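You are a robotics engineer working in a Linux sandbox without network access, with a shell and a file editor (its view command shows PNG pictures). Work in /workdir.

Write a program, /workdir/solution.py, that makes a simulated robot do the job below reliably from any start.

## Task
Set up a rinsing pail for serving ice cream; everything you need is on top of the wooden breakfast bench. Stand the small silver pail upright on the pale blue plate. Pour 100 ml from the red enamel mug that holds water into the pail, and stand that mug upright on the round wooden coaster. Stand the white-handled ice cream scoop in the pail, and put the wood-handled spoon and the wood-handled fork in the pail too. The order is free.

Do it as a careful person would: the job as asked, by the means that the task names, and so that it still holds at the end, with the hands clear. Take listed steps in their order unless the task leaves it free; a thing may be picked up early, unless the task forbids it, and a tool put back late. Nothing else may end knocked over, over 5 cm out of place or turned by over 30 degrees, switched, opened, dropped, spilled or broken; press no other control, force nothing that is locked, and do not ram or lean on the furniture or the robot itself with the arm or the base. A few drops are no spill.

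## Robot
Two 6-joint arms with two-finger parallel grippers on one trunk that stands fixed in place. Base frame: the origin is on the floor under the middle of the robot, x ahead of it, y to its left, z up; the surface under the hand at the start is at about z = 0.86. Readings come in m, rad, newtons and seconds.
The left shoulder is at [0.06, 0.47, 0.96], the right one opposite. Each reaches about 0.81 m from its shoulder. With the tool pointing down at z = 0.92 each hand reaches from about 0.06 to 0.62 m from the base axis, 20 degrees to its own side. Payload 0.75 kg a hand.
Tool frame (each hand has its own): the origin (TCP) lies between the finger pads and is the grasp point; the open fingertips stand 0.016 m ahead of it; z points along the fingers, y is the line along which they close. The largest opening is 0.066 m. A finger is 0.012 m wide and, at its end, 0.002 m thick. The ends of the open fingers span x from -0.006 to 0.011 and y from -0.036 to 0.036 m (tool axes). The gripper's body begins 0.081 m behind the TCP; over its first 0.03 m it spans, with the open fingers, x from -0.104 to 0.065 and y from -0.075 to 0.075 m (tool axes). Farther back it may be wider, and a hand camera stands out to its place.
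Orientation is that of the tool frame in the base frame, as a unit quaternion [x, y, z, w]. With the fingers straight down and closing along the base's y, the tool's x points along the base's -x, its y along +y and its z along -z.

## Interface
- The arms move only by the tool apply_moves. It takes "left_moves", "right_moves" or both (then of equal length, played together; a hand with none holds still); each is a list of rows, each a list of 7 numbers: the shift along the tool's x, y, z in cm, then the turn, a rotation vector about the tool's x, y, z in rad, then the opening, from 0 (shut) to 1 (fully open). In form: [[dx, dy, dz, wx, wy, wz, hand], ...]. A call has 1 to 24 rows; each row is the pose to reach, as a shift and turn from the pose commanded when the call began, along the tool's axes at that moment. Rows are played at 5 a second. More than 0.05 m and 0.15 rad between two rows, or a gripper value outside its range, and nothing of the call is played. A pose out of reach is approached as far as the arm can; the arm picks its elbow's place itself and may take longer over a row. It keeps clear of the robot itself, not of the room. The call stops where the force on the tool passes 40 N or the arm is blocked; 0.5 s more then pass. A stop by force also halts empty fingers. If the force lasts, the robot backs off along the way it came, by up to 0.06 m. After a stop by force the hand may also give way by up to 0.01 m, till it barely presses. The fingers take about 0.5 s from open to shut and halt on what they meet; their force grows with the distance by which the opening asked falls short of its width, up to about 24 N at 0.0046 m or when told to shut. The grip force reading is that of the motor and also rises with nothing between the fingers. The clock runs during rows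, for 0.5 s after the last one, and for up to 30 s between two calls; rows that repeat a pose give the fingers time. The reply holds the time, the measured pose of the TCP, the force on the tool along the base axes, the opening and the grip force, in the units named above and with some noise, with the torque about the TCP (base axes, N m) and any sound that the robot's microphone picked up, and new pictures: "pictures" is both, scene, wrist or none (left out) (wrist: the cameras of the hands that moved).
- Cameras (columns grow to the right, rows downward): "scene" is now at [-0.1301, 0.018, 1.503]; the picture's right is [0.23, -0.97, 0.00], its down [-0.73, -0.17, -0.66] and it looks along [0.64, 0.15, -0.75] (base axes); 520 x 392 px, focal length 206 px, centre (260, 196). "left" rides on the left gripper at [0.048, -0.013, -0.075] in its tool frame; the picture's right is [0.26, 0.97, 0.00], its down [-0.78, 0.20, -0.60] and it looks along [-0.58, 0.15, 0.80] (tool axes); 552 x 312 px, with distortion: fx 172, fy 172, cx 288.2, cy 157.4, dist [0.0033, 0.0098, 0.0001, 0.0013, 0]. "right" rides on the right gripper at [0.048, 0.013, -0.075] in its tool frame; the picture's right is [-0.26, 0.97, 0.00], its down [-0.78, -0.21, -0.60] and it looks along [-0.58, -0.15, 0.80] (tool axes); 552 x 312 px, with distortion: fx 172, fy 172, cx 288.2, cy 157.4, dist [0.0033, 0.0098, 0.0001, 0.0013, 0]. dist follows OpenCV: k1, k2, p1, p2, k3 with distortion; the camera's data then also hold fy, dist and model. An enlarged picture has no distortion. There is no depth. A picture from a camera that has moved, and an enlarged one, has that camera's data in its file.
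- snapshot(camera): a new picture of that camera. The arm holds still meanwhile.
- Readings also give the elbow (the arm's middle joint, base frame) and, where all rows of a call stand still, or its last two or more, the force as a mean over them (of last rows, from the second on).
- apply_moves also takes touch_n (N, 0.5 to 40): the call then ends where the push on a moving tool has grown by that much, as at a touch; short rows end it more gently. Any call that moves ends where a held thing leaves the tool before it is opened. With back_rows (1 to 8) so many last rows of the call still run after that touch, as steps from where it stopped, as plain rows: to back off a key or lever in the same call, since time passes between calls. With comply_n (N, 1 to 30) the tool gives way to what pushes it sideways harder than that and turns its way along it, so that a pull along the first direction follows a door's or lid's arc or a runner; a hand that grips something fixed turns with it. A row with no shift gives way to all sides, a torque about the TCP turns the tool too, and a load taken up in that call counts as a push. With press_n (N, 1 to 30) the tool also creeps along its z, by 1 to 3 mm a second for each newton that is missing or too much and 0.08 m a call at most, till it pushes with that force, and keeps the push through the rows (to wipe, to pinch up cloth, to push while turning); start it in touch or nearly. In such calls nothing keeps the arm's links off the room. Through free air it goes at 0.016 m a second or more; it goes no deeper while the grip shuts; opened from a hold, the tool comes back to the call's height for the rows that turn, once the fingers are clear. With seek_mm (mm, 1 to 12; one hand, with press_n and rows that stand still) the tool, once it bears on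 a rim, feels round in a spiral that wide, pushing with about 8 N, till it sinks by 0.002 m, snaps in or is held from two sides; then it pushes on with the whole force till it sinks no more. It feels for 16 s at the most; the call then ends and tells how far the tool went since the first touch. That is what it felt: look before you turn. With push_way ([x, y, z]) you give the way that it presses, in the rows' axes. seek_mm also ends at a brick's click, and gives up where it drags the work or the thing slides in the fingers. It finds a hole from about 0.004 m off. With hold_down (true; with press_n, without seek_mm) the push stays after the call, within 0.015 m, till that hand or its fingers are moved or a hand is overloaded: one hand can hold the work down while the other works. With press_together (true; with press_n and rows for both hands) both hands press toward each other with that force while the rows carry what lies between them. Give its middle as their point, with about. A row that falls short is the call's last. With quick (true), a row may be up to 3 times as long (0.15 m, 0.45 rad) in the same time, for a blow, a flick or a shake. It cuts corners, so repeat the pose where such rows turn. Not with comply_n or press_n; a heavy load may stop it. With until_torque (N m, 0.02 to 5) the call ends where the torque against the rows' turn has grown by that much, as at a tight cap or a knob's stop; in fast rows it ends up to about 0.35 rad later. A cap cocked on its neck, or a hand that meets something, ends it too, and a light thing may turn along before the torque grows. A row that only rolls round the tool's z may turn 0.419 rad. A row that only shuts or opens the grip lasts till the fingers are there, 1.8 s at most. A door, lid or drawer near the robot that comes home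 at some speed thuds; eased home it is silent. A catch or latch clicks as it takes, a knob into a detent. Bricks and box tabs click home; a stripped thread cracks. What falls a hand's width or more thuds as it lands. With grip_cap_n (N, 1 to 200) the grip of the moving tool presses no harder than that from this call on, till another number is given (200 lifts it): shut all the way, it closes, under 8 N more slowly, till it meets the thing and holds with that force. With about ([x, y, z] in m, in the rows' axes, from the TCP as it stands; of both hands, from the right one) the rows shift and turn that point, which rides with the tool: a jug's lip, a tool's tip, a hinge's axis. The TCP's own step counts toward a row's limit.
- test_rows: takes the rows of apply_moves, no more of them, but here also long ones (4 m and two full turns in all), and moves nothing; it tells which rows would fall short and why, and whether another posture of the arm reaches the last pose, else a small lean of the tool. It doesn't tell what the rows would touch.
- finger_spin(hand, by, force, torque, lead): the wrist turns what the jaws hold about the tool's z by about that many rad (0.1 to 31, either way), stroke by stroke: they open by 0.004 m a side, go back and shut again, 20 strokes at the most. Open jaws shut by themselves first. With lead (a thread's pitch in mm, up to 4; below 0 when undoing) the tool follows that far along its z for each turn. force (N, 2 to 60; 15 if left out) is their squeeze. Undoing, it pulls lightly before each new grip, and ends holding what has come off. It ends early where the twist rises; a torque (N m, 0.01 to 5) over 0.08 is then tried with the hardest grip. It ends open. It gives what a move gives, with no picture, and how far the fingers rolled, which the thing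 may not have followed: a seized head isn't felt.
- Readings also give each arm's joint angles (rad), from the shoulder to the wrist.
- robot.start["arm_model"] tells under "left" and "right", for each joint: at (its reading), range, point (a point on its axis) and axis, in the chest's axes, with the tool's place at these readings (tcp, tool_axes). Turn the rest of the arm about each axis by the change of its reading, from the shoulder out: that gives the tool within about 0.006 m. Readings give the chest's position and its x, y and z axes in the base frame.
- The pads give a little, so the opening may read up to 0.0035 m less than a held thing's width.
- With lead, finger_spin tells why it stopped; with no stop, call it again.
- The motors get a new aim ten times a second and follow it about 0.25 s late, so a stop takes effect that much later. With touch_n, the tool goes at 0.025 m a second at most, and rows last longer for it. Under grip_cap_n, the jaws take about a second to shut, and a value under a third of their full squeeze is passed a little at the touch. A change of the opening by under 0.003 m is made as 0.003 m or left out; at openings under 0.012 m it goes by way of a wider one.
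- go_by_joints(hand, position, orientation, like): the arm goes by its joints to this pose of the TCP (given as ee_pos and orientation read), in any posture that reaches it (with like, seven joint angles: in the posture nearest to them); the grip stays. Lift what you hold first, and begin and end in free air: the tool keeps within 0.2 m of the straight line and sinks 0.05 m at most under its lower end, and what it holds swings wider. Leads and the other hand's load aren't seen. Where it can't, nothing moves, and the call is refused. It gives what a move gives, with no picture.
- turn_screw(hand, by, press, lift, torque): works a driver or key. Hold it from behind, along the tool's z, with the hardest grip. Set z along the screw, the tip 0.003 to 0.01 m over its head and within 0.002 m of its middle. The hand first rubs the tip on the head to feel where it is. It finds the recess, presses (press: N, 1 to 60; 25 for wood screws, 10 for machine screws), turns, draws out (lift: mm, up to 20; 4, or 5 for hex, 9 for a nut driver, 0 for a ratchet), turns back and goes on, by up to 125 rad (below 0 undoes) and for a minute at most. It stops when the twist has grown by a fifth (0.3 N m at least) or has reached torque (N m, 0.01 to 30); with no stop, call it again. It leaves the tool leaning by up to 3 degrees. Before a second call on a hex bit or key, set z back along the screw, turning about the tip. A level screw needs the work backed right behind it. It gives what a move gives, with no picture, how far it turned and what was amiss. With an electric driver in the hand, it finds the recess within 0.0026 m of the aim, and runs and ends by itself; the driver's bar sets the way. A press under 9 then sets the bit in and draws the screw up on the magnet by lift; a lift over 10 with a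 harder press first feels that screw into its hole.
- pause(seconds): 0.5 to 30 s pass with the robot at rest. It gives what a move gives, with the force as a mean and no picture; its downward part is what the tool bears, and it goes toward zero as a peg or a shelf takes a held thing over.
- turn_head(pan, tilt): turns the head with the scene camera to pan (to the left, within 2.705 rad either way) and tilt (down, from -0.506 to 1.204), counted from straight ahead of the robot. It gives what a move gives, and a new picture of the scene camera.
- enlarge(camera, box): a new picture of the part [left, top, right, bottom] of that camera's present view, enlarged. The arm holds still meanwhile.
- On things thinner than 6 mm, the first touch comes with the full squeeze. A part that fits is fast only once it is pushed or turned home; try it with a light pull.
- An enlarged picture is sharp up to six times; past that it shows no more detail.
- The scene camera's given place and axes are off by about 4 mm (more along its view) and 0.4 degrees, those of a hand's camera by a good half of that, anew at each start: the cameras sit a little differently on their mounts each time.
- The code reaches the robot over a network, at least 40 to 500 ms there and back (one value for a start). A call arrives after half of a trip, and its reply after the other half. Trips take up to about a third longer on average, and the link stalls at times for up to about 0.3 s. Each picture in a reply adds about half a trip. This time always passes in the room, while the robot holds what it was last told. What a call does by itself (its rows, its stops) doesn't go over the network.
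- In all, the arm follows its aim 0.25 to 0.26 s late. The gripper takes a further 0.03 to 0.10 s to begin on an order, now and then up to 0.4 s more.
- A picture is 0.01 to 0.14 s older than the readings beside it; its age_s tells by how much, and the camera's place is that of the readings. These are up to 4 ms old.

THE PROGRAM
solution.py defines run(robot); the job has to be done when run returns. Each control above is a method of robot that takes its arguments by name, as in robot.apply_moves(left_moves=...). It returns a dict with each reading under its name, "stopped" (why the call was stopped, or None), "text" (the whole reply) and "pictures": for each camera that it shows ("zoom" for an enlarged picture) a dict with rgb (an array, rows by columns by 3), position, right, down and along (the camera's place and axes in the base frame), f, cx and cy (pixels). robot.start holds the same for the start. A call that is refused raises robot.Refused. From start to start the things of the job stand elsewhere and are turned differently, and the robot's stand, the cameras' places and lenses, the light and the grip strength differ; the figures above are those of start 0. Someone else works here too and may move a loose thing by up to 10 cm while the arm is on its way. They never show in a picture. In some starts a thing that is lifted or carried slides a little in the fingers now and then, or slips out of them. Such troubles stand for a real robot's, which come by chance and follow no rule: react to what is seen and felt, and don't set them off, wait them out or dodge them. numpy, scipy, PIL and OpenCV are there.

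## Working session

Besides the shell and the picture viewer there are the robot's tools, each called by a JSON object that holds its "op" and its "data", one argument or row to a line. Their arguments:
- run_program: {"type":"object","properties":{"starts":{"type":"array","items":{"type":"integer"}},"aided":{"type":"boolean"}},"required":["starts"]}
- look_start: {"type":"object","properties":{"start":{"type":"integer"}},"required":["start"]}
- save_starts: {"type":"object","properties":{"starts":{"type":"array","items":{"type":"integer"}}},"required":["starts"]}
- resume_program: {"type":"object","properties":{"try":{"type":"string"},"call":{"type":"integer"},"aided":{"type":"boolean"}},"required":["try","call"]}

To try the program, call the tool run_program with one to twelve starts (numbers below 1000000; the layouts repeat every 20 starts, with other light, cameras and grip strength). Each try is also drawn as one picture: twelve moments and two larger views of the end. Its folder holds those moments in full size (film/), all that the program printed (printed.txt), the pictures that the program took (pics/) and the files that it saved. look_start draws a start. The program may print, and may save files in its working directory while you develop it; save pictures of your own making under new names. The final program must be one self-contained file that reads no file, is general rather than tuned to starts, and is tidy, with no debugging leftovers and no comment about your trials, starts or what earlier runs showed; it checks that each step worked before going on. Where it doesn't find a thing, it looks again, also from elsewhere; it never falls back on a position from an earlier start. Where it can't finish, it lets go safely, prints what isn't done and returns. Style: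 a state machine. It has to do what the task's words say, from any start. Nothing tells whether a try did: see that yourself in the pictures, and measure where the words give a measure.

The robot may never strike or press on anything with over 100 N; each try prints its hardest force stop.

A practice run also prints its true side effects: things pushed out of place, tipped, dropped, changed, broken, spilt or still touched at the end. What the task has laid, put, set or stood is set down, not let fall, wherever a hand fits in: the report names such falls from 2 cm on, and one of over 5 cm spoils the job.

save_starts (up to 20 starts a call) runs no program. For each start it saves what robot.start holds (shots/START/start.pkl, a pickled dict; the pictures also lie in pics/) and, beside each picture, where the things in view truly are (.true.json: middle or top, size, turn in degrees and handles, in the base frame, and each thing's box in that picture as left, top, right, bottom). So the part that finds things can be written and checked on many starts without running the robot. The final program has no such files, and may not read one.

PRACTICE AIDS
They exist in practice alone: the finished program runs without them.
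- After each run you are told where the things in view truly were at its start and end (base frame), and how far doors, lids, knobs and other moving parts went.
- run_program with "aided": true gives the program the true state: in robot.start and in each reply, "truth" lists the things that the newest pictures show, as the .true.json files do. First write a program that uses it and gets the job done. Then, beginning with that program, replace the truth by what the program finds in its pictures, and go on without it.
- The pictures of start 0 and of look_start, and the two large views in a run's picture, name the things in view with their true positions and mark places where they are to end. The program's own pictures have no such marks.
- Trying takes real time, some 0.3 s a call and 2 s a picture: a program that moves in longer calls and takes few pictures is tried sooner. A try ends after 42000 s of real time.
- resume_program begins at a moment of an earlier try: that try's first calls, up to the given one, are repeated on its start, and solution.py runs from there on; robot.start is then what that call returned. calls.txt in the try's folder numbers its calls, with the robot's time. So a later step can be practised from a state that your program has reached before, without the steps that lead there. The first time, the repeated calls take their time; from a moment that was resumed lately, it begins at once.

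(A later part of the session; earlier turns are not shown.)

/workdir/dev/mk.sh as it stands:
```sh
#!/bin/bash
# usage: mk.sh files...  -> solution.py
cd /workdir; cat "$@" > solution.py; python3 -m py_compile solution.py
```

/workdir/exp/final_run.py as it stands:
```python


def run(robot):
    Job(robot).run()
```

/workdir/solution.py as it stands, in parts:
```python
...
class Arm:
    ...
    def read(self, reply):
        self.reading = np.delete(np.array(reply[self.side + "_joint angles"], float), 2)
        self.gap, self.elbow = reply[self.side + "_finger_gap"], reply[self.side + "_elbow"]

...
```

{"op": "run_program", "data": {
  "starts": [2024,1104,1118,1125],
  "aided": true
}}

```text
start 2024: the program ran to its end; ended at 972 s after 608 calls; force stops 0; side effects: none; picture: runs/050_start2024/film.png
truly, at the start (base frame, m): ice pail middle [0.38, 0.02, 0.91], turned 90.0 degrees; dessert plate middle [0.34, 0.2, 0.866], turned 90.0 degrees; enamel camping mug middle [0.368, 0.408, 0.897], turned -64.0 degrees; birch coaster middle [0.361, 0.622, 0.864], turned 75.0 degrees; ice cream scoop middle [0.255, 0.466, 0.873], turned -86.0 degrees; wood-handled spoon middle [0.218, 0.002, 0.864], turned 2.0 degrees; wood-handled fork middle [0.271, -0.147, 0.864], turned -82.0 degrees; enamel water jug middle [0.523, -0.38, 0.945], turned -150.0 degrees; walnut middle [0.488, 0.482, 0.881], turned 130.0 degrees; batter jug middle [0.533, -0.618, 0.92], turned -110.0 degrees; halved orange middle [0.508, 0.345, 0.892], turned -150.0 degrees; walnut middle [0.518, 0.466, 0.881], turned -20.0 degrees; walnut middle [0.516, 0.501, 0.881], turned 80.0 degrees; halved orange middle [0.508, 0.255, 0.892], turned 170.0 degrees;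 walnut middle [0.549, 0.483, 0.881], turned -170.0 degrees; nut dish middle [0.535, 0.51, 0.872], turned 90.0 degrees
truly, at the end (base frame, m): ice pail middle [0.342, 0.199, 0.923], turned 97.0 degrees; dessert plate middle [0.34, 0.2, 0.866], turned 90.0 degrees; enamel camping mug middle [0.363, 0.607, 0.906], turned -75.0 degrees; birch coaster middle [0.361, 0.622, 0.864], turned 74.0 degrees; ice cream scoop middle [0.366, 0.212, 0.948], turned -118.0 degrees; wood-handled spoon middle [0.329, 0.178, 0.939], turned 69.0 degrees; wood-handled fork middle [0.348, 0.177, 0.942], turned -159.0 degrees
truly, parts that move: coffee brewer switch turns from 0 (shut) to 50 (open) degrees: -0 at the start, -0 to -0 on the way, -0 at the end; breakfast bench third top drawer slides from 0 (shut) to 710 (open) mm: 0 at the start, 0 to 0 on the way, 0 at the end; waffle iron lid turns from 0 (shut) to 100 (open) degrees: -0 at the start, -0 to -0 on the way, -0 at the end; coffee mill crank turns from 0 (shut) to 360 (open) degrees: 0 at the start, 0 to 0 on the way, 0 at the end
blind ['spoon']
search spoon [0.2193 0.0028 0.864 ]
Setback in approach: the pail has been moved
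after lift False
The scoop swivels in the fingers and is taken anew.
Setback in take: stopped in row 5 (left hand): the held thing left the tool; the commanded pose is now the measured one
after lift False
The scoop swivels in the fingers and is taken anew.
after lift False
The scoop swivels in the fingers and is taken anew.
after lift False
The scoop swivels in the fingers and is taken anew.
after lift False
The scoop swivels in the fingers and is taken anew.
after lift False
The scoop swivels in the fingers and is taken anew.
after lift False
The scoop swivels in the fingers and is taken anew.
Setback in take: stopped in row 5 (left hand): the held thing left the tool; the commanded pose is now the measured one
after lift False
The rinsing pail is set up, with about 100 ml of water.

start 1104: the program ran to its end; ended at 843 s after 500 calls; force stops 0; side effects: none; picture: runs/050_start1104/film.png
truly, at the start (base frame, m): ice pail middle [0.38, 0.02, 0.91], turned 90.0 degrees; dessert plate middle [0.34, 0.2, 0.866], turned 90.0 degrees; enamel camping mug middle [0.368, 0.408, 0.897], turned -64.0 degrees; birch coaster middle [0.361, 0.622, 0.864], turned 75.0 degrees; ice cream scoop middle [0.255, 0.466, 0.873], turned -86.0 degrees; wood-handled spoon middle [0.218, 0.002, 0.864], turned 2.0 degrees; wood-handled fork middle [0.271, -0.147, 0.864], turned -82.0 degrees; enamel water jug middle [0.523, -0.38, 0.945], turned -150.0 degrees; batter jug middle [0.533, -0.618, 0.92], turned -110.0 degrees; halved orange middle [0.508, 0.345, 0.892], turned -150.0 degrees; walnut middle [0.488, 0.482, 0.881], turned 130.0 degrees; walnut middle [0.518, 0.466, 0.881], turned -20.0 degrees; halved orange middle [0.508, 0.255, 0.892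], turned 170.0 degrees; walnut middle [0.516, 0.501, 0.881], turned 80.0 degrees; walnut middle [0.549, 0.483, 0.881], turned -170.0 degrees; nut dish middle [0.535, 0.51, 0.872], turned 90.0 degrees
truly, at the end (base frame, m): ice pail middle [0.344, 0.2, 0.923], turned 80.0 degrees; dessert plate middle [0.34, 0.2, 0.866], turned 90.0 degrees; enamel camping mug middle [0.363, 0.607, 0.906], turned -75.0 degrees; birch coaster middle [0.361, 0.622, 0.864], turned 74.0 degrees; ice cream scoop middle [0.368, 0.215, 0.948], turned -119.0 degrees; wood-handled spoon middle [0.326, 0.183, 0.94], turned 58.0 degrees; wood-handled fork middle [0.344, 0.178, 0.942], turned -174.0 degrees
truly, parts that move: breakfast bench third top drawer slides from 0 (shut) to 710 (open) mm: 0 at the start, 0 to 0 on the way, 0 at the end
blind []
after lift False
The scoop swivels in the fingers and is taken anew.
after lift False
The scoop swivels in the fingers and is taken anew.
after lift False
The scoop swivels in the fingers and is taken anew.
after lift False
The scoop swivels in the fingers and is taken anew.
Setback in approach: the scoop has been moved
after lift False
The scoop swivels in the fingers and is taken anew.
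after lift False
The scoop swivels in the fingers and is taken anew.
after lift False
The scoop swivels in the fingers and is taken anew.
after lift False
The rinsing pail is set up, with about 104 ml of water.

start 1118: the program ran to its end; ended at 899 s after 504 calls; force stops 0; side effects: none; picture: runs/050_start1118/film.png
truly, at the start (base frame, m): ice pail middle [0.43, -0.03, 0.91], turned 90.0 degrees; dessert plate middle [0.337, 0.158, 0.866], turned -93.0 degrees; enamel camping mug middle [0.43, 0.348, 0.897], turned 90.0 degrees; birch coaster middle [0.42, 0.495, 0.864], turned -31.0 degrees; ice cream scoop middle [0.31, 0.439, 0.873], turned 95.0 degrees; wood-handled spoon middle [0.371, -0.226, 0.864], turned 38.0 degrees; wood-handled fork middle [0.336, -0.095, 0.864], turned 90.0 degrees; enamel water jug middle [0.573, -0.43, 0.945], turned -150.0 degrees; halved orange middle [0.558, 0.295, 0.892], turned -150.0 degrees; halved orange middle [0.558, 0.205, 0.892], turned 170.0 degrees; walnut middle [0.538, 0.432, 0.881], turned 130.0 degrees; walnut middle [0.568, 0.416, 0.881], turned -20.0 degrees; batter jug middle [0.583, -0.668, 0.92], turned -110.0 degrees; small cutting board middle [0.6, 0.25, 0.867], turned 90.0 degrees; walnut middle [0.566, 0.451, 0.881], turned 80.0 degrees; walnut middle [0.599, 0.433, 0.881], turned -170.0 degrees
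truly, at the end (base frame, m): ice pail middle [0.34, 0.156, 0.923], turned 126.0 degrees; dessert plate middle [0.337, 0.158, 0.866], turned -93.0 degrees; enamel camping mug middle [0.419, 0.512, 0.906], turned 90.0 degrees; birch coaster middle [0.42, 0.495, 0.864], turned -32.0 degrees; ice cream scoop middle [0.37, 0.161, 0.949], turned -132.0 degrees; wood-handled spoon middle [0.326, 0.138, 0.938], turned 36.0 degrees; wood-handled fork middle [0.345, 0.134, 0.942], turned -166.0 degrees
truly, parts that move: waffle iron switch turns from 0 (shut) to 50 (open) degrees: -0 at the start, -0 to -0 on the way, -0 at the end; breakfast bench third top drawer slides from 0 (shut) to 710 (open) mm: 0 at the start, 0 to 0 on the way, 0 at the end; coffee mill crank turns from 0 (shut) to 360 (open) degrees: 0 at the start, 0 to 0 on the way, 0 at the end
blind []
after lift False
The scoop swivels in the fingers and is taken anew.
after lift False
The scoop swivels in the fingers and is taken anew.
after lift False
The scoop swivels in the fingers and is taken anew.
after lift False
The scoop swivels in the fingers and is taken anew.
after lift False
The scoop swivels in the fingers and is taken anew.
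after lift False
The scoop swivels in the fingers and is taken anew.
after lift False
The scoop swivels in the fingers and is taken anew.
after lift False
The rinsing pail is set up, with about 100 ml of water.

start 1125: the program ran to its end; ended at 1086 s after 545 calls; force stops 0; side effects: none; picture: runs/050_start1125/film.png
truly, at the start (base frame, m): ice pail middle [0.43, -0.03, 0.91], turned 90.0 degrees; dessert plate middle [0.39, 0.15, 0.866], turned 90.0 degrees; enamel camping mug middle [0.446, 0.354, 0.897], turned 88.0 degrees; birch coaster middle [0.42, 0.568, 0.864], turned -40.0 degrees; ice cream scoop middle [0.287, 0.386, 0.873], turned 88.0 degrees; wood-handled spoon middle [0.287, -0.254, 0.864], turned 45.0 degrees; wood-handled fork middle [0.345, -0.147, 0.864], turned -86.0 degrees; enamel water jug middle [0.573, -0.43, 0.945], turned -150.0 degrees; halved orange middle [0.558, 0.205, 0.892], turned 170.0 degrees; halved orange middle [0.558, 0.295, 0.892], turned -150.0 degrees; batter jug middle [0.583, -0.668, 0.92], turned -110.0 degrees; stoneware mug middle [0.561, 0.025, 0.905], turned -120.0 degrees; small cutting board middle [0.6, 0.25, 0.867], turned 90.0 degrees; walnut middle [0.538, 0.432, 0.881], turned 130.0 degrees; ground coffee jar middle [0.57, -0.23, 0.903], turned -90.0 degrees
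truly, at the end (base frame, m): ice pail middle [0.393, 0.147, 0.923], turned 120.0 degrees; dessert plate middle [0.39, 0.15, 0.866], turned 90.0 degrees; enamel camping mug middle [0.401, 0.567, 0.906], turned -180.0 degrees; birch coaster middle [0.42, 0.568, 0.864], turned -40.0 degrees; ice cream scoop middle [0.396, 0.166, 0.948], turned -90.0 degrees; wood-handled spoon middle [0.396, 0.128, 0.944], turned -98.0 degrees; wood-handled fork middle [0.374, 0.122, 0.946], turned 167.0 degrees
truly, parts that move: waffle iron switch turns from 0 (shut) to 50 (open) degrees: -0 at the start, -0 to -0 on the way, -0 at the end; breakfast bench third top drawer slides from 0 (shut) to 710 (open) mm: 0 at the start, 0 to 0 on the way, 0 at the end; coffee mill crank turns from 0 (shut) to 360 (open) degrees: 0 at the start, 0 to 0 on the way, 0 at the end
blind []
after lift False
The scoop swivels in the fingers and is taken anew.
after lift False
The scoop swivels in the fingers and is taken anew.
after lift False
The scoop swivels in the fingers and is taken anew.
after lift False
The scoop swivels in the fingers and is taken anew.
after lift True
Setback in carry: stopped in row 1 (left hand): the held thing left the tool; the commanded pose is now the measured one
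Setback in carry: stopped in row 5 (left hand): the held thing left the tool; the commanded pose is now the measured one
The rinsing pail is set up, with about 100 ml of water.
```

```bash
cd /workdir && dev/mk.sh src/*.py exp/final_run.py && awk 'length>120' solution.py; wc -l solution.py; python3 -m pyflakes solution.py 2>&1 | head; cp -r src src_run051; python3 - <<'E'
import re,ast
s=open('/workdir/solution.py').read()
t=ast.parse(s)
names=set()
for n in ast.walk(t):
    if isinstance(n,(ast.FunctionDef,ast.ClassDef)): names.add(n.name)
    if isinstance(n,ast.Name) and isinstance(n.ctx,ast.Store): names.add(n.id)
    if isinstance(n,ast.Attribute) and isinstance(n.ctx,ast.Store): names.add(n.attr)
print([n for n in names if len(re.findall(r'\b%s\b'%n,s))<2])
E
md5sum solution.py
```

```text
1650 solution.py
python3.13: No module named pyflakes
['__matmul__', '__getitem__']
b445635cf97a11deadfd17e230b88f69  solution.py
```

{"op": "run_program", "data": {
  "starts": [2050,2051,2052,2053,2054,2055,2056,2057,2058,2059]
}}

```text
start 2050: the program ran to its end; ended at 530 s after 280 calls; force stops 0; side effects: none; picture: runs/051_start2050/film.png
truly, at the start (base frame, m): ice pail middle [0.38, -0.03, 0.91], turned 90.0 degrees; dessert plate middle [0.34, 0.15, 0.866], turned 90.0 degrees; enamel camping mug middle [0.373, 0.321, 0.897], turned -94.0 degrees; birch coaster middle [0.39, 0.503, 0.864], turned -84.0 degrees; ice cream scoop middle [0.286, 0.413, 0.873], turned 87.0 degrees; wood-handled spoon middle [0.243, -0.103, 0.864], turned 58.0 degrees; wood-handled fork middle [0.295, -0.185, 0.864], turned -101.0 degrees; enamel water jug middle [0.523, -0.43, 0.945], turned -150.0 degrees; halved orange middle [0.508, 0.295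, 0.892], turned -150.0 degrees; halved orange middle [0.508, 0.205, 0.892], turned 170.0 degrees; walnut middle [0.488, 0.432, 0.881], turned 130.0 degrees; walnut middle [0.518, 0.416, 0.881], turned -20.0 degrees; batter jug middle [0.533, -0.668, 0.92], turned -110.0 degrees; small cutting board middle [0.55, 0.25, 0.867], turned 90.0 degrees; walnut middle [0.516, 0.451, 0.881], turned 80.0 degrees; halved orange middle [0.593, 0.295, 0.892], turned 130.0 degrees
truly, at the end (base frame, m): ice pail middle [0.335, 0.143, 0.923], turned 72.0 degrees; dessert plate middle [0.34, 0.15, 0.866], turned 90.0 degrees; enamel camping mug middle [0.383, 0.484, 0.906], turned -90.0 degrees; birch coaster middle [0.39, 0.503, 0.864], turned -84.0 degrees; ice cream scoop middle [0.354, 0.164, 0.949], turned -92.0 degrees; wood-handled spoon middle [0.339, 0.133, 0.944], turned 90.0 degrees; wood-handled fork middle [0.351, 0.127, 0.942], turned -142.0 degrees
truly, parts that move: breakfast bench third top drawer slides from 0 (shut) to 710 (open) mm: 0 at the start, 0 to 0 on the way, 0 at the end; breakfast bench second top drawer slides from 0 (shut) to 710 (open) mm: 0 at the start, 0 to 0 on the way, 0 at the end; waffle iron switch turns from 0 (shut) to 50 (open) degrees: -0 at the start, -0 to -0 on the way, -0 at the end; coffee brewer switch turns from 0 (shut) to 50 (open) degrees: -0 at the start, -0 to -0 on the way, -0 at the end; coffee mill crank turns from 0 (shut) to 360 (open) degrees: 0 at the start, 0 to 0 on the way, 0 at the end
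Setback in approach: the pail has been moved
Setback in carry: stopped in row 7 (left hand): the held thing left the tool; the commanded pose is now the measured one
The rinsing pail is set up, with about 100 ml of water.

start 2051: the program ran to its end; ended at 544 s after 238 calls; force stops 0; side effects: none; picture: runs/051_start2051/film.png
truly, at the start (base frame, m): ice pail middle [0.48, -0.08, 0.91], turned 90.0 degrees; dessert plate middle [0.44, 0.1, 0.866], turned 90.0 degrees; enamel camping mug middle [0.48, 0.298, 0.897], turned 90.0 degrees; birch coaster middle [0.481, 0.459, 0.864], turned -13.0 degrees; ice cream scoop middle [0.343, 0.361, 0.873], turned 103.0 degrees; wood-handled spoon middle [0.459, -0.212, 0.864], turned 87.0 degrees; wood-handled fork middle [0.386, -0.145, 0.864], turned 90.0 degrees; enamel water jug middle [0.623, -0.48, 0.945], turned -150.0 degrees; halved orange middle [0.608, 0.155, 0.892], turned 170.0 degrees; halved orange middle [0.608, 0.245, 0.892], turned -150.0 degrees; walnut middle [0.588, 0.382, 0.881], turned 130.0 degrees
truly, at the end (base frame, m): ice pail middle [0.446, 0.097, 0.923], turned 90.0 degrees; dessert plate middle [0.44, 0.1, 0.866], turned 90.0 degrees; enamel camping mug middle [0.466, 0.459, 0.906], turned 180.0 degrees; birch coaster middle [0.481, 0.459, 0.864], turned -13.0 degrees; ice cream scoop middle [0.474, 0.117, 0.951], turned -103.0 degrees; wood-handled spoon middle [0.422, 0.112, 0.936], turned -166.0 degrees; wood-handled fork middle [0.466, 0.089, 0.943], turned 60.0 degrees
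truly, parts that move: breakfast bench third top drawer slides from 0 (shut) to 710 (open) mm: 0 at the start, 0 to 0 on the way, 0 at the end; coffee mill crank turns from 0 (shut) to 360 (open) degrees: 0 at the start, 0 to 0 on the way, 0 at the end
The rinsing pail is set up, with about 100 ml of water.

start 2052: the program ran to its end; ended at 545 s after 287 calls; force stops 0; side effects: none; picture: runs/051_start2052/film.png
truly, at the start (base frame, m): ice pail middle [0.48, -0.08, 0.91], turned 90.0 degrees; dessert plate middle [0.44, 0.1, 0.866], turned 90.0 degrees; enamel camping mug middle [0.465, 0.284, 0.897], turned -167.0 degrees; birch coaster middle [0.45, 0.44, 0.864], turned 60.0 degrees; ice cream scoop middle [0.33, 0.369, 0.873], turned 100.0 degrees; wood-handled spoon middle [0.339, -0.097, 0.864], turned 128.0 degrees; wood-handled fork middle [0.377, -0.262, 0.864], turned -110.0 degrees; enamel water jug middle [0.623, -0.48, 0.945], turned -150.0 degrees; halved orange middle [0.608, 0.155, 0.892], turned 170.0 degrees; halved orange middle [0.608, 0.245, 0.892], turned -150.0 degrees; walnut middle [0.588, 0.382, 0.881], turned 130.0 degrees
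truly, at the end (base frame, m): ice pail middle [0.451, 0.103, 0.923], turned 130.0 degrees; dessert plate middle [0.44, 0.1, 0.866], turned 90.0 degrees; enamel camping mug middle [0.457, 0.455, 0.906], turned 69.0 degrees; birch coaster middle [0.45, 0.44, 0.864], turned 60.0 degrees; ice cream scoop middle [0.478, 0.125, 0.951], turned -98.0 degrees; wood-handled spoon middle [0.456, 0.098, 0.942], turned 91.0 degrees; wood-handled fork middle [0.469, 0.087, 0.942], turned -148.0 degrees
truly, parts that move: breakfast bench third top drawer slides from 0 (shut) to 710 (open) mm: 0 at the start, 0 to 0 on the way, 0 at the end
Setback in take: stopped in row 4 (right hand): the held thing left the tool; the commanded pose is now the measured one
Setback in approach: the spoon has been moved
The rinsing pail is set up, with about 103 ml of water.

start 2053: the program ran to its end; ended at 876 s after 399 calls; force stops 0; side effects: camp mug tipped; spilled 38 ml or g; camp mug was dropped, not set down; something was spilt; picture: runs/051_start2053/film.png
truly, at the start (base frame, m): ice pail middle [0.38, -0.03, 0.91], turned 90.0 degrees; dessert plate middle [0.34, 0.15, 0.866], turned 90.0 degrees; enamel camping mug middle [0.37, 0.373, 0.897], turned 128.0 degrees; birch coaster middle [0.374, 0.524, 0.864], turned -155.0 degrees; ice cream scoop middle [0.238, 0.39, 0.873], turned -99.0 degrees; wood-handled spoon middle [0.29, -0.249, 0.864], turned 57.0 degrees; wood-handled fork middle [0.288, -0.128, 0.864], turned 91.0 degrees; enamel water jug middle [0.523, -0.43, 0.945], turned -150.0 degrees; halved orange middle [0.508, 0.205, 0.892], turned 170.0 degrees; halved orange middle [0.508, 0.295, 0.892], turned -150.0 degrees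; batter jug middle [0.533, -0.668, 0.92], turned -110.0 degrees; stoneware mug middle [0.511, 0.025, 0.905], turned -120.0 degrees; small cutting board middle [0.55, 0.25, 0.867], turned 90.0 degrees; ground coffee jar middle [0.52, -0.23, 0.903], turned -90.0 degrees; walnut middle [0.488, 0.432, 0.881], turned 130.0 degrees; halved orange middle [0.593, 0.205, 0.892], turned 90.0 degrees
truly, at the end (base frame, m): ice pail middle [0.346, 0.149, 0.923], turned 123.0 degrees; dessert plate middle [0.34, 0.15, 0.866], turned 90.0 degrees; enamel camping mug middle [0.317, 0.282, 0.892], turned -150.0 degrees; birch coaster middle [0.374, 0.524, 0.864], turned -155.0 degrees; ice cream scoop middle [0.364, 0.165, 0.947], turned -116.0 degrees; wood-handled spoon middle [0.341, 0.132, 0.95], turned 116.0 degrees; wood-handled fork middle [0.35, 0.126, 0.946], turned 39.0 degrees
truly, parts that move: coffee brewer switch turns from 0 (shut) to 50 (open) degrees: -0 at the start, -0 to -0 on the way, -0 at the end; waffle iron switch turns from 0 (shut) to 50 (open) degrees: -0 at the start, -0 to -0 on the way, -0 at the end; waffle iron lid turns from 0 (shut) to 100 (open) degrees: -0 at the start, -0 to -0 on the way, -0 at the end; breakfast bench third top drawer slides from 0 (shut) to 710 (open) mm: 0 at the start, 0 to 0 on the way, 0 at the end; coffee mill crank turns from 0 (shut) to 360 (open) degrees: 0 at the start, 0 to 0 on the way, 0 at the end
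Setback in carry: stopped in row 17 (left hand): the held thing left the tool; the commanded pose is now the measured one
Not done: the mug is not on the coaster; the mug cannot be seen; the poured amount is not checked.

start 2054: the program ran to its end; ended at 492 s after 265 calls; force stops 0; side effects: none; picture: runs/051_start2054/film.png
truly, at the start (base frame, m): ice pail middle [0.38, -0.08, 0.91], turned 90.0 degrees; dessert plate middle [0.34, 0.1, 0.866], turned 90.0 degrees; enamel camping mug middle [0.38, 0.298, 0.897], turned 90.0 degrees; birch coaster middle [0.38, 0.392, 0.864], turned 90.0 degrees; ice cream scoop middle [0.264, 0.35, 0.873], turned -111.0 degrees; wood-handled spoon middle [0.34, -0.236, 0.864], turned 67.0 degrees; wood-handled fork middle [0.286, -0.145, 0.864], turned 90.0 degrees; enamel water jug middle [0.523, -0.48, 0.945], turned -150.0 degrees; halved orange middle [0.508, 0.155, 0.892], turned 170.0 degrees; halved orange middle [0.508, 0.245, 0.892], turned -150.0 degrees; small cutting board middle [0.55, 0.2, 0.867], turned 90.0 degrees; stoneware mug middle [0.511, -0.025, 0.905], turned -120.0 degrees; ground coffee jar middle [0.52, -0.28, 0.903], turned -90.0 degrees; walnut middle [0.488, 0.382, 0.881], turned 130.0 degrees; walnut middle [0.518, 0.366, 0.881], turned -20.0 degrees; halved orange middle [0.593, 0.155, 0.892], turned 90.0 degrees
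truly, at the end (base frame, m): ice pail middle [0.342, 0.098, 0.923], turned 84.0 degrees; dessert plate middle [0.34, 0.1, 0.866], turned 90.0 degrees; enamel camping mug middle [0.366, 0.383, 0.906], turned -148.0 degrees; birch coaster middle [0.38, 0.392, 0.864], turned 90.0 degrees; ice cream scoop middle [0.366, 0.119, 0.951], turned -101.0 degrees; wood-handled spoon middle [0.342, 0.069, 0.939], turned 83.0 degrees; wood-handled fork middle [0.356, 0.084, 0.943], turned 48.0 degrees
truly, parts that move: coffee mill crank turns from 0 (shut) to 360 (open) degrees: 0 at the start, 0 to 0 on the way, 0 at the end; waffle iron switch turns from 0 (shut) to 50 (open) degrees: -0 at the start, -0 to -0 on the way, -0 at the end; breakfast bench third top drawer slides from 0 (shut) to 710 (open) mm: 0 at the start, 0 to 0 on the way, 0 at the end
Setback in take: stopped in row 5 (left hand): the held thing left the tool; the commanded pose is now the measured one
The rinsing pail is set up, with about 99 ml of water.

start 2055: the program ran to its end; ended at 464 s after 240 calls; force stops 0; side effects: none; picture: runs/051_start2055/film.png
truly, at the start (base frame, m): ice pail middle [0.38, -0.03, 0.91], turned 90.0 degrees; dessert plate middle [0.34, 0.15, 0.866], turned 90.0 degrees; enamel camping mug middle [0.38, 0.348, 0.897], turned 90.0 degrees; birch coaster middle [0.354, 0.466, 0.864], turned 95.0 degrees; ice cream scoop middle [0.26, 0.36, 0.873], turned 90.0 degrees; wood-handled spoon middle [0.312, -0.189, 0.864], turned 57.0 degrees; wood-handled fork middle [0.286, -0.095, 0.864], turned 90.0 degrees; enamel water jug middle [0.523, -0.43, 0.945], turned -150.0 degrees; halved orange middle [0.508, 0.295, 0.892], turned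 -150.0 degrees; halved orange middle [0.508, 0.205, 0.892], turned 170.0 degrees; walnut middle [0.488, 0.432, 0.881], turned 130.0 degrees; walnut middle [0.518, 0.416, 0.881], turned -20.0 degrees; walnut middle [0.516, 0.451, 0.881], turned 80.0 degrees; batter jug middle [0.533, -0.668, 0.92], turned -110.0 degrees; small cutting board middle [0.55, 0.25, 0.867], turned 90.0 degrees; walnut middle [0.549, 0.433, 0.881], turned -170.0 degrees
truly, at the end (base frame, m): ice pail middle [0.338, 0.151, 0.923], turned 70.0 degrees; dessert plate middle [0.34, 0.15, 0.866], turned 90.0 degrees; enamel camping mug middle [0.343, 0.45, 0.906], turned -121.0 degrees; birch coaster middle [0.354, 0.466, 0.864], turned 95.0 degrees; ice cream scoop middle [0.356, 0.172, 0.949], turned -95.0 degrees; wood-handled spoon middle [0.319, 0.144, 0.947], turned -145.0 degrees; wood-handled fork middle [0.321, 0.127, 0.95], turned 118.0 degrees
truly, parts that move: breakfast bench third top drawer slides from 0 (shut) to 710 (open) mm: 0 at the start, 0 to 0 on the way, 0 at the end; coffee mill crank turns from 0 (shut) to 360 (open) degrees: 0 at the start, 0 to 0 on the way, 0 at the end
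The rinsing pail is set up, with about 102 ml of water.

start 2056: the program ran to its end; ended at 498 s after 237 calls; force stops 0; side effects: none; picture: runs/051_start2056/film.png
truly, at the start (base frame, m): ice pail middle [0.43, -0.03, 0.91], turned 90.0 degrees; dessert plate middle [0.39, 0.15, 0.866], turned 90.0 degrees; enamel camping mug middle [0.417, 0.364, 0.897], turned 4.0 degrees; birch coaster middle [0.394, 0.466, 0.864], turned -93.0 degrees; ice cream scoop middle [0.275, 0.378, 0.873], turned 83.0 degrees; wood-handled spoon middle [0.296, -0.246, 0.864], turned 73.0 degrees; wood-handled fork middle [0.332, -0.157, 0.864], turned -100.0 degrees; enamel water jug middle [0.573, -0.43, 0.945], turned -150.0 degrees; halved orange middle [0.558, 0.205, 0.892], turned 170.0 degrees; halved orange middle [0.558, 0.295, 0.892], turned -150.0 degrees; stoneware mug middle [0.561, 0.025, 0.905], turned -120.0 degrees; batter jug middle [0.583, -0.668, 0.92], turned -110.0 degrees; small cutting board middle [0.6, 0.25, 0.867], turned 90.0 degrees; walnut middle [0.538, 0.432, 0.881], turned 130.0 degrees; ground coffee jar middle [0.57, -0.23, 0.903], turned -90.0 degrees
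truly, at the end (base frame, m): ice pail middle [0.395, 0.149, 0.923], turned 123.0 degrees; dessert plate middle [0.39, 0.15, 0.866], turned 90.0 degrees; enamel camping mug middle [0.405, 0.458, 0.906], turned -21.0 degrees; birch coaster middle [0.394, 0.466, 0.864], turned -93.0 degrees; ice cream scoop middle [0.419, 0.17, 0.951], turned -100.0 degrees; wood-handled spoon middle [0.387, 0.138, 0.936], turned 7.0 degrees; wood-handled fork middle [0.394, 0.118, 0.946], turned -165.0 degrees
truly, parts that move: waffle iron switch turns from 0 (shut) to 50 (open) degrees: -0 at the start, -0 to -0 on the way, -0 at the end; breakfast bench third top drawer slides from 0 (shut) to 710 (open) mm: 0 at the start, 0 to 0 on the way, 0 at the end; coffee brewer switch turns from 0 (shut) to 50 (open) degrees: -0 at the start, -0 to -0 on the way, -0 at the end
The rinsing pail is set up, with about 100 ml of water.

start 2057: the program ran to its end; ended at 606 s after 303 calls; force stops 0; side effects: none; picture: runs/051_start2057/film.png
truly, at the start (base frame, m): ice pail middle [0.43, 0.02, 0.91], turned 90.0 degrees; dessert plate middle [0.39, 0.2, 0.866], turned 90.0 degrees; enamel camping mug middle [0.431, 0.387, 0.897], turned 177.0 degrees; birch coaster middle [0.414, 0.542, 0.864], turned -2.0 degrees; ice cream scoop middle [0.298, 0.421, 0.873], turned 77.0 degrees; wood-handled spoon middle [0.296, -0.191, 0.864], turned -98.0 degrees; wood-handled fork middle [0.394, -0.102, 0.864], turned -89.0 degrees; halved orange middle [0.558, 0.255, 0.892], turned 170.0 degrees; enamel water jug middle [0.573, -0.38, 0.945], turned -150.0 degrees; halved orange middle [0.558, 0.345, 0.892], turned -150.0 degrees; batter jug middle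 [0.583, -0.618, 0.92], turned -110.0 degrees; small cutting board middle [0.6, 0.3, 0.867], turned 90.0 degrees; stoneware mug middle [0.561, 0.075, 0.905], turned -120.0 degrees; walnut middle [0.538, 0.482, 0.881], turned 130.0 degrees; walnut middle [0.568, 0.466, 0.881], turned -20.0 degrees; halved orange middle [0.643, 0.255, 0.892], turned 90.0 degrees
truly, at the end (base frame, m): ice pail middle [0.382, 0.194, 0.923], turned 67.0 degrees; dessert plate middle [0.39, 0.2, 0.866], turned 90.0 degrees; enamel camping mug middle [0.403, 0.523, 0.906], turned -120.0 degrees; birch coaster middle [0.414, 0.542, 0.864], turned -2.0 degrees; ice cream scoop middle [0.404, 0.217, 0.95], turned -95.0 degrees; wood-handled spoon middle [0.371, 0.179, 0.938], turned -158.0 degrees; wood-handled fork middle [0.388, 0.171, 0.942], turned -154.0 degrees
truly, parts that move: waffle iron lid turns from 0 (shut) to 100 (open) degrees: -0 at the start, -0 to -0 on the way, -0 at the end; breakfast bench third top drawer slides from 0 (shut) to 710 (open) mm: 0 at the start, 0 to 0 on the way, 0 at the end; coffee brewer switch turns from 0 (shut) to 50 (open) degrees: -0 at the start, -0 to -0 on the way, -0 at the end
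Setback in take: stopped in row 5 (right hand): the held thing left the tool; the commanded pose is now the measured one
Setback in take: stopped in row 5 (right hand): the held thing left the tool; the commanded pose is now the measured one
The rinsing pail is set up, with about 99 ml of water.

start 2058: the program ran to its end; ended at 657 s after 296 calls; force stops 0; side effects: none; picture: runs/051_start2058/film.png
truly, at the start (base frame, m): ice pail middle [0.43, -0.03, 0.91], turned 90.0 degrees; dessert plate middle [0.337, 0.158, 0.866], turned -93.0 degrees; enamel camping mug middle [0.43, 0.348, 0.897], turned 90.0 degrees; birch coaster middle [0.42, 0.495, 0.864], turned -31.0 degrees; ice cream scoop middle [0.31, 0.439, 0.873], turned 95.0 degrees; wood-handled spoon middle [0.371, -0.226, 0.864], turned 38.0 degrees; wood-handled fork middle [0.336, -0.095, 0.864], turned 90.0 degrees; enamel water jug middle [0.573, -0.43, 0.945], turned -150.0 degrees; halved orange middle [0.558, 0.205, 0.892], turned 170.0 degrees; halved orange middle [0.558, 0.295, 0.892], turned -150.0 degrees; batter jug middle [0.583, -0.668, 0.92], turned -110.0 degrees; stoneware mug middle [0.561, 0.025, 0.905], turned -120.0 degrees; small cutting board middle [0.6, 0.25, 0.867], turned 90.0 degrees; walnut middle [0.538, 0.432, 0.881], turned 130.0 degrees; ground coffee jar middle [0.57, -0.23, 0.903], turned -90.0 degrees
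truly, at the end (base frame, m): ice pail middle [0.34, 0.157, 0.923], turned 127.0 degrees; dessert plate middle [0.337, 0.158, 0.866], turned -93.0 degrees; enamel camping mug middle [0.419, 0.511, 0.906], turned 90.0 degrees; birch coaster middle [0.42, 0.495, 0.864], turned -31.0 degrees; ice cream scoop middle [0.359, 0.173, 0.946], turned -115.0 degrees; wood-handled spoon middle [0.331, 0.143, 0.936], turned 174.0 degrees; wood-handled fork middle [0.348, 0.134, 0.944], turned 48.0 degrees
truly, parts that move: waffle iron switch turns from 0 (shut) to 50 (open) degrees: -0 at the start, -0 to -0 on the way, -0 at the end; breakfast bench third top drawer slides from 0 (shut) to 710 (open) mm: 0 at the start, 0 to 0 on the way, 0 at the end
Setback in approach: the fork has been moved
The rinsing pail is set up, with about 99 ml of water.

start 2059: the program ran to its end; ended at 571 s after 303 calls; force stops 0; side effects: none; picture: runs/051_start2059/film.png
truly, at the start (base frame, m): ice pail middle [0.43, -0.08, 0.91], turned 90.0 degrees; dessert plate middle [0.39, 0.1, 0.866], turned 90.0 degrees; enamel camping mug middle [0.422, 0.308, 0.897], turned 157.0 degrees; birch coaster middle [0.418, 0.443, 0.864], turned -169.0 degrees; ice cream scoop middle [0.303, 0.315, 0.873], turned -93.0 degrees; wood-handled spoon middle [0.262, -0.032, 0.864], turned -178.0 degrees; wood-handled fork middle [0.336, -0.145, 0.864], turned 90.0 degrees; enamel water jug middle [0.573, -0.48, 0.945], turned -150.0 degrees; halved orange middle [0.558, 0.245, 0.892], turned -150.0 degrees; halved orange middle [0.558, 0.155, 0.892], turned 170.0 degrees; ground coffee jar middle [0.57, -0.28, 0.903], turned -90.0 degrees; walnut middle [0.538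, 0.382, 0.881], turned 130.0 degrees; walnut middle [0.568, 0.366, 0.881], turned -20.0 degrees; small cutting board middle [0.6, 0.2, 0.867], turned 90.0 degrees; batter jug middle [0.583, -0.718, 0.92], turned -110.0 degrees
truly, at the end (base frame, m): ice pail middle [0.394, 0.098, 0.923], turned 120.0 degrees; dessert plate middle [0.39, 0.1, 0.866], turned 90.0 degrees; enamel camping mug middle [0.395, 0.434, 0.906], turned -144.0 degrees; birch coaster middle [0.418, 0.443, 0.864], turned -169.0 degrees; ice cream scoop middle [0.422, 0.117, 0.951], turned -104.0 degrees; wood-handled spoon middle [0.383, 0.083, 0.941], turned 40.0 degrees; wood-handled fork middle [0.397, 0.075, 0.942], turned -173.0 degrees
truly, parts that move: breakfast bench third top drawer slides from 0 (shut) to 710 (open) mm: 0 at the start, 0 to 0 on the way, 0 at the end; coffee mill crank turns from 0 (shut) to 360 (open) degrees: 0 at the start, 0 to 0 on the way, 0 at the end; breakfast bench second top drawer slides from 0 (shut) to 710 (open) mm: 0 at the start, 0 to 0 on the way, 0 at the end
The rinsing pail is set up, with about 97 ml of water.
```

```bash
cd /workdir && cat dev/end.py; OMP_NUM_THREADS=1 python3 dev/end.py 051; cp /tmp/a.png /tmp/end051.png; grep -n "held thing" runs/051_start2053/calls.txt; ls runs/051_start2053 runs/051_start2053/film
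```

```text
# usage: end.py RUNS : last sharp scene pictures of mug and pail (needs no log)
exec(open('/workdir/dev/S.py').read())
def load_pic(f):
    d=json.load(open(f[:-4]+'.json')); d['rgb']=cv2.imread(f)[:,:,::-1].copy(); return d
if __name__=='__main__':
  ims=[]
  for d in [d for p in sys.argv[1:] for d in sorted(glob.glob('/workdir/runs/%s*'%p))]:
    F=[f for f in sorted(glob.glob(d+'/pics/*zoom.png')) if abs(json.load(open(f[:-4]+'.json'))['f']-760)<8][-4:]
    v=stitch([View(load_pic(f)) for f in F]); lay=int(d.split('start')[1])%20
    T={o['name']:np.array(o['centre']) for o in json.load(open('/workdir/shots/%d/pics/000_scene.true.json'%lay))['things']}
    im=np.hstack([crop(v,T['birch coaster']+.03*UP,125,1.5)[:,80:-80],crop(v,T['dessert plate']+.07*UP,125,1.5)[:,15:-15]]); ims.append(text(np.ascontiguousarray(im),os.path.basename(d)))
  sheet(ims,3)
runs/051_start2053:
calls.txt
film
film.png
pics
printed.txt
solution.py

runs/051_start2053/film:
00_0s.png
01_29s.png
02_58s.png
03_96s.png
04_142s.png
05_206s.png
06_258s.png
07_369s.png
08_510s.png
09_669s.png
10_754s.png
11_876s.png
```

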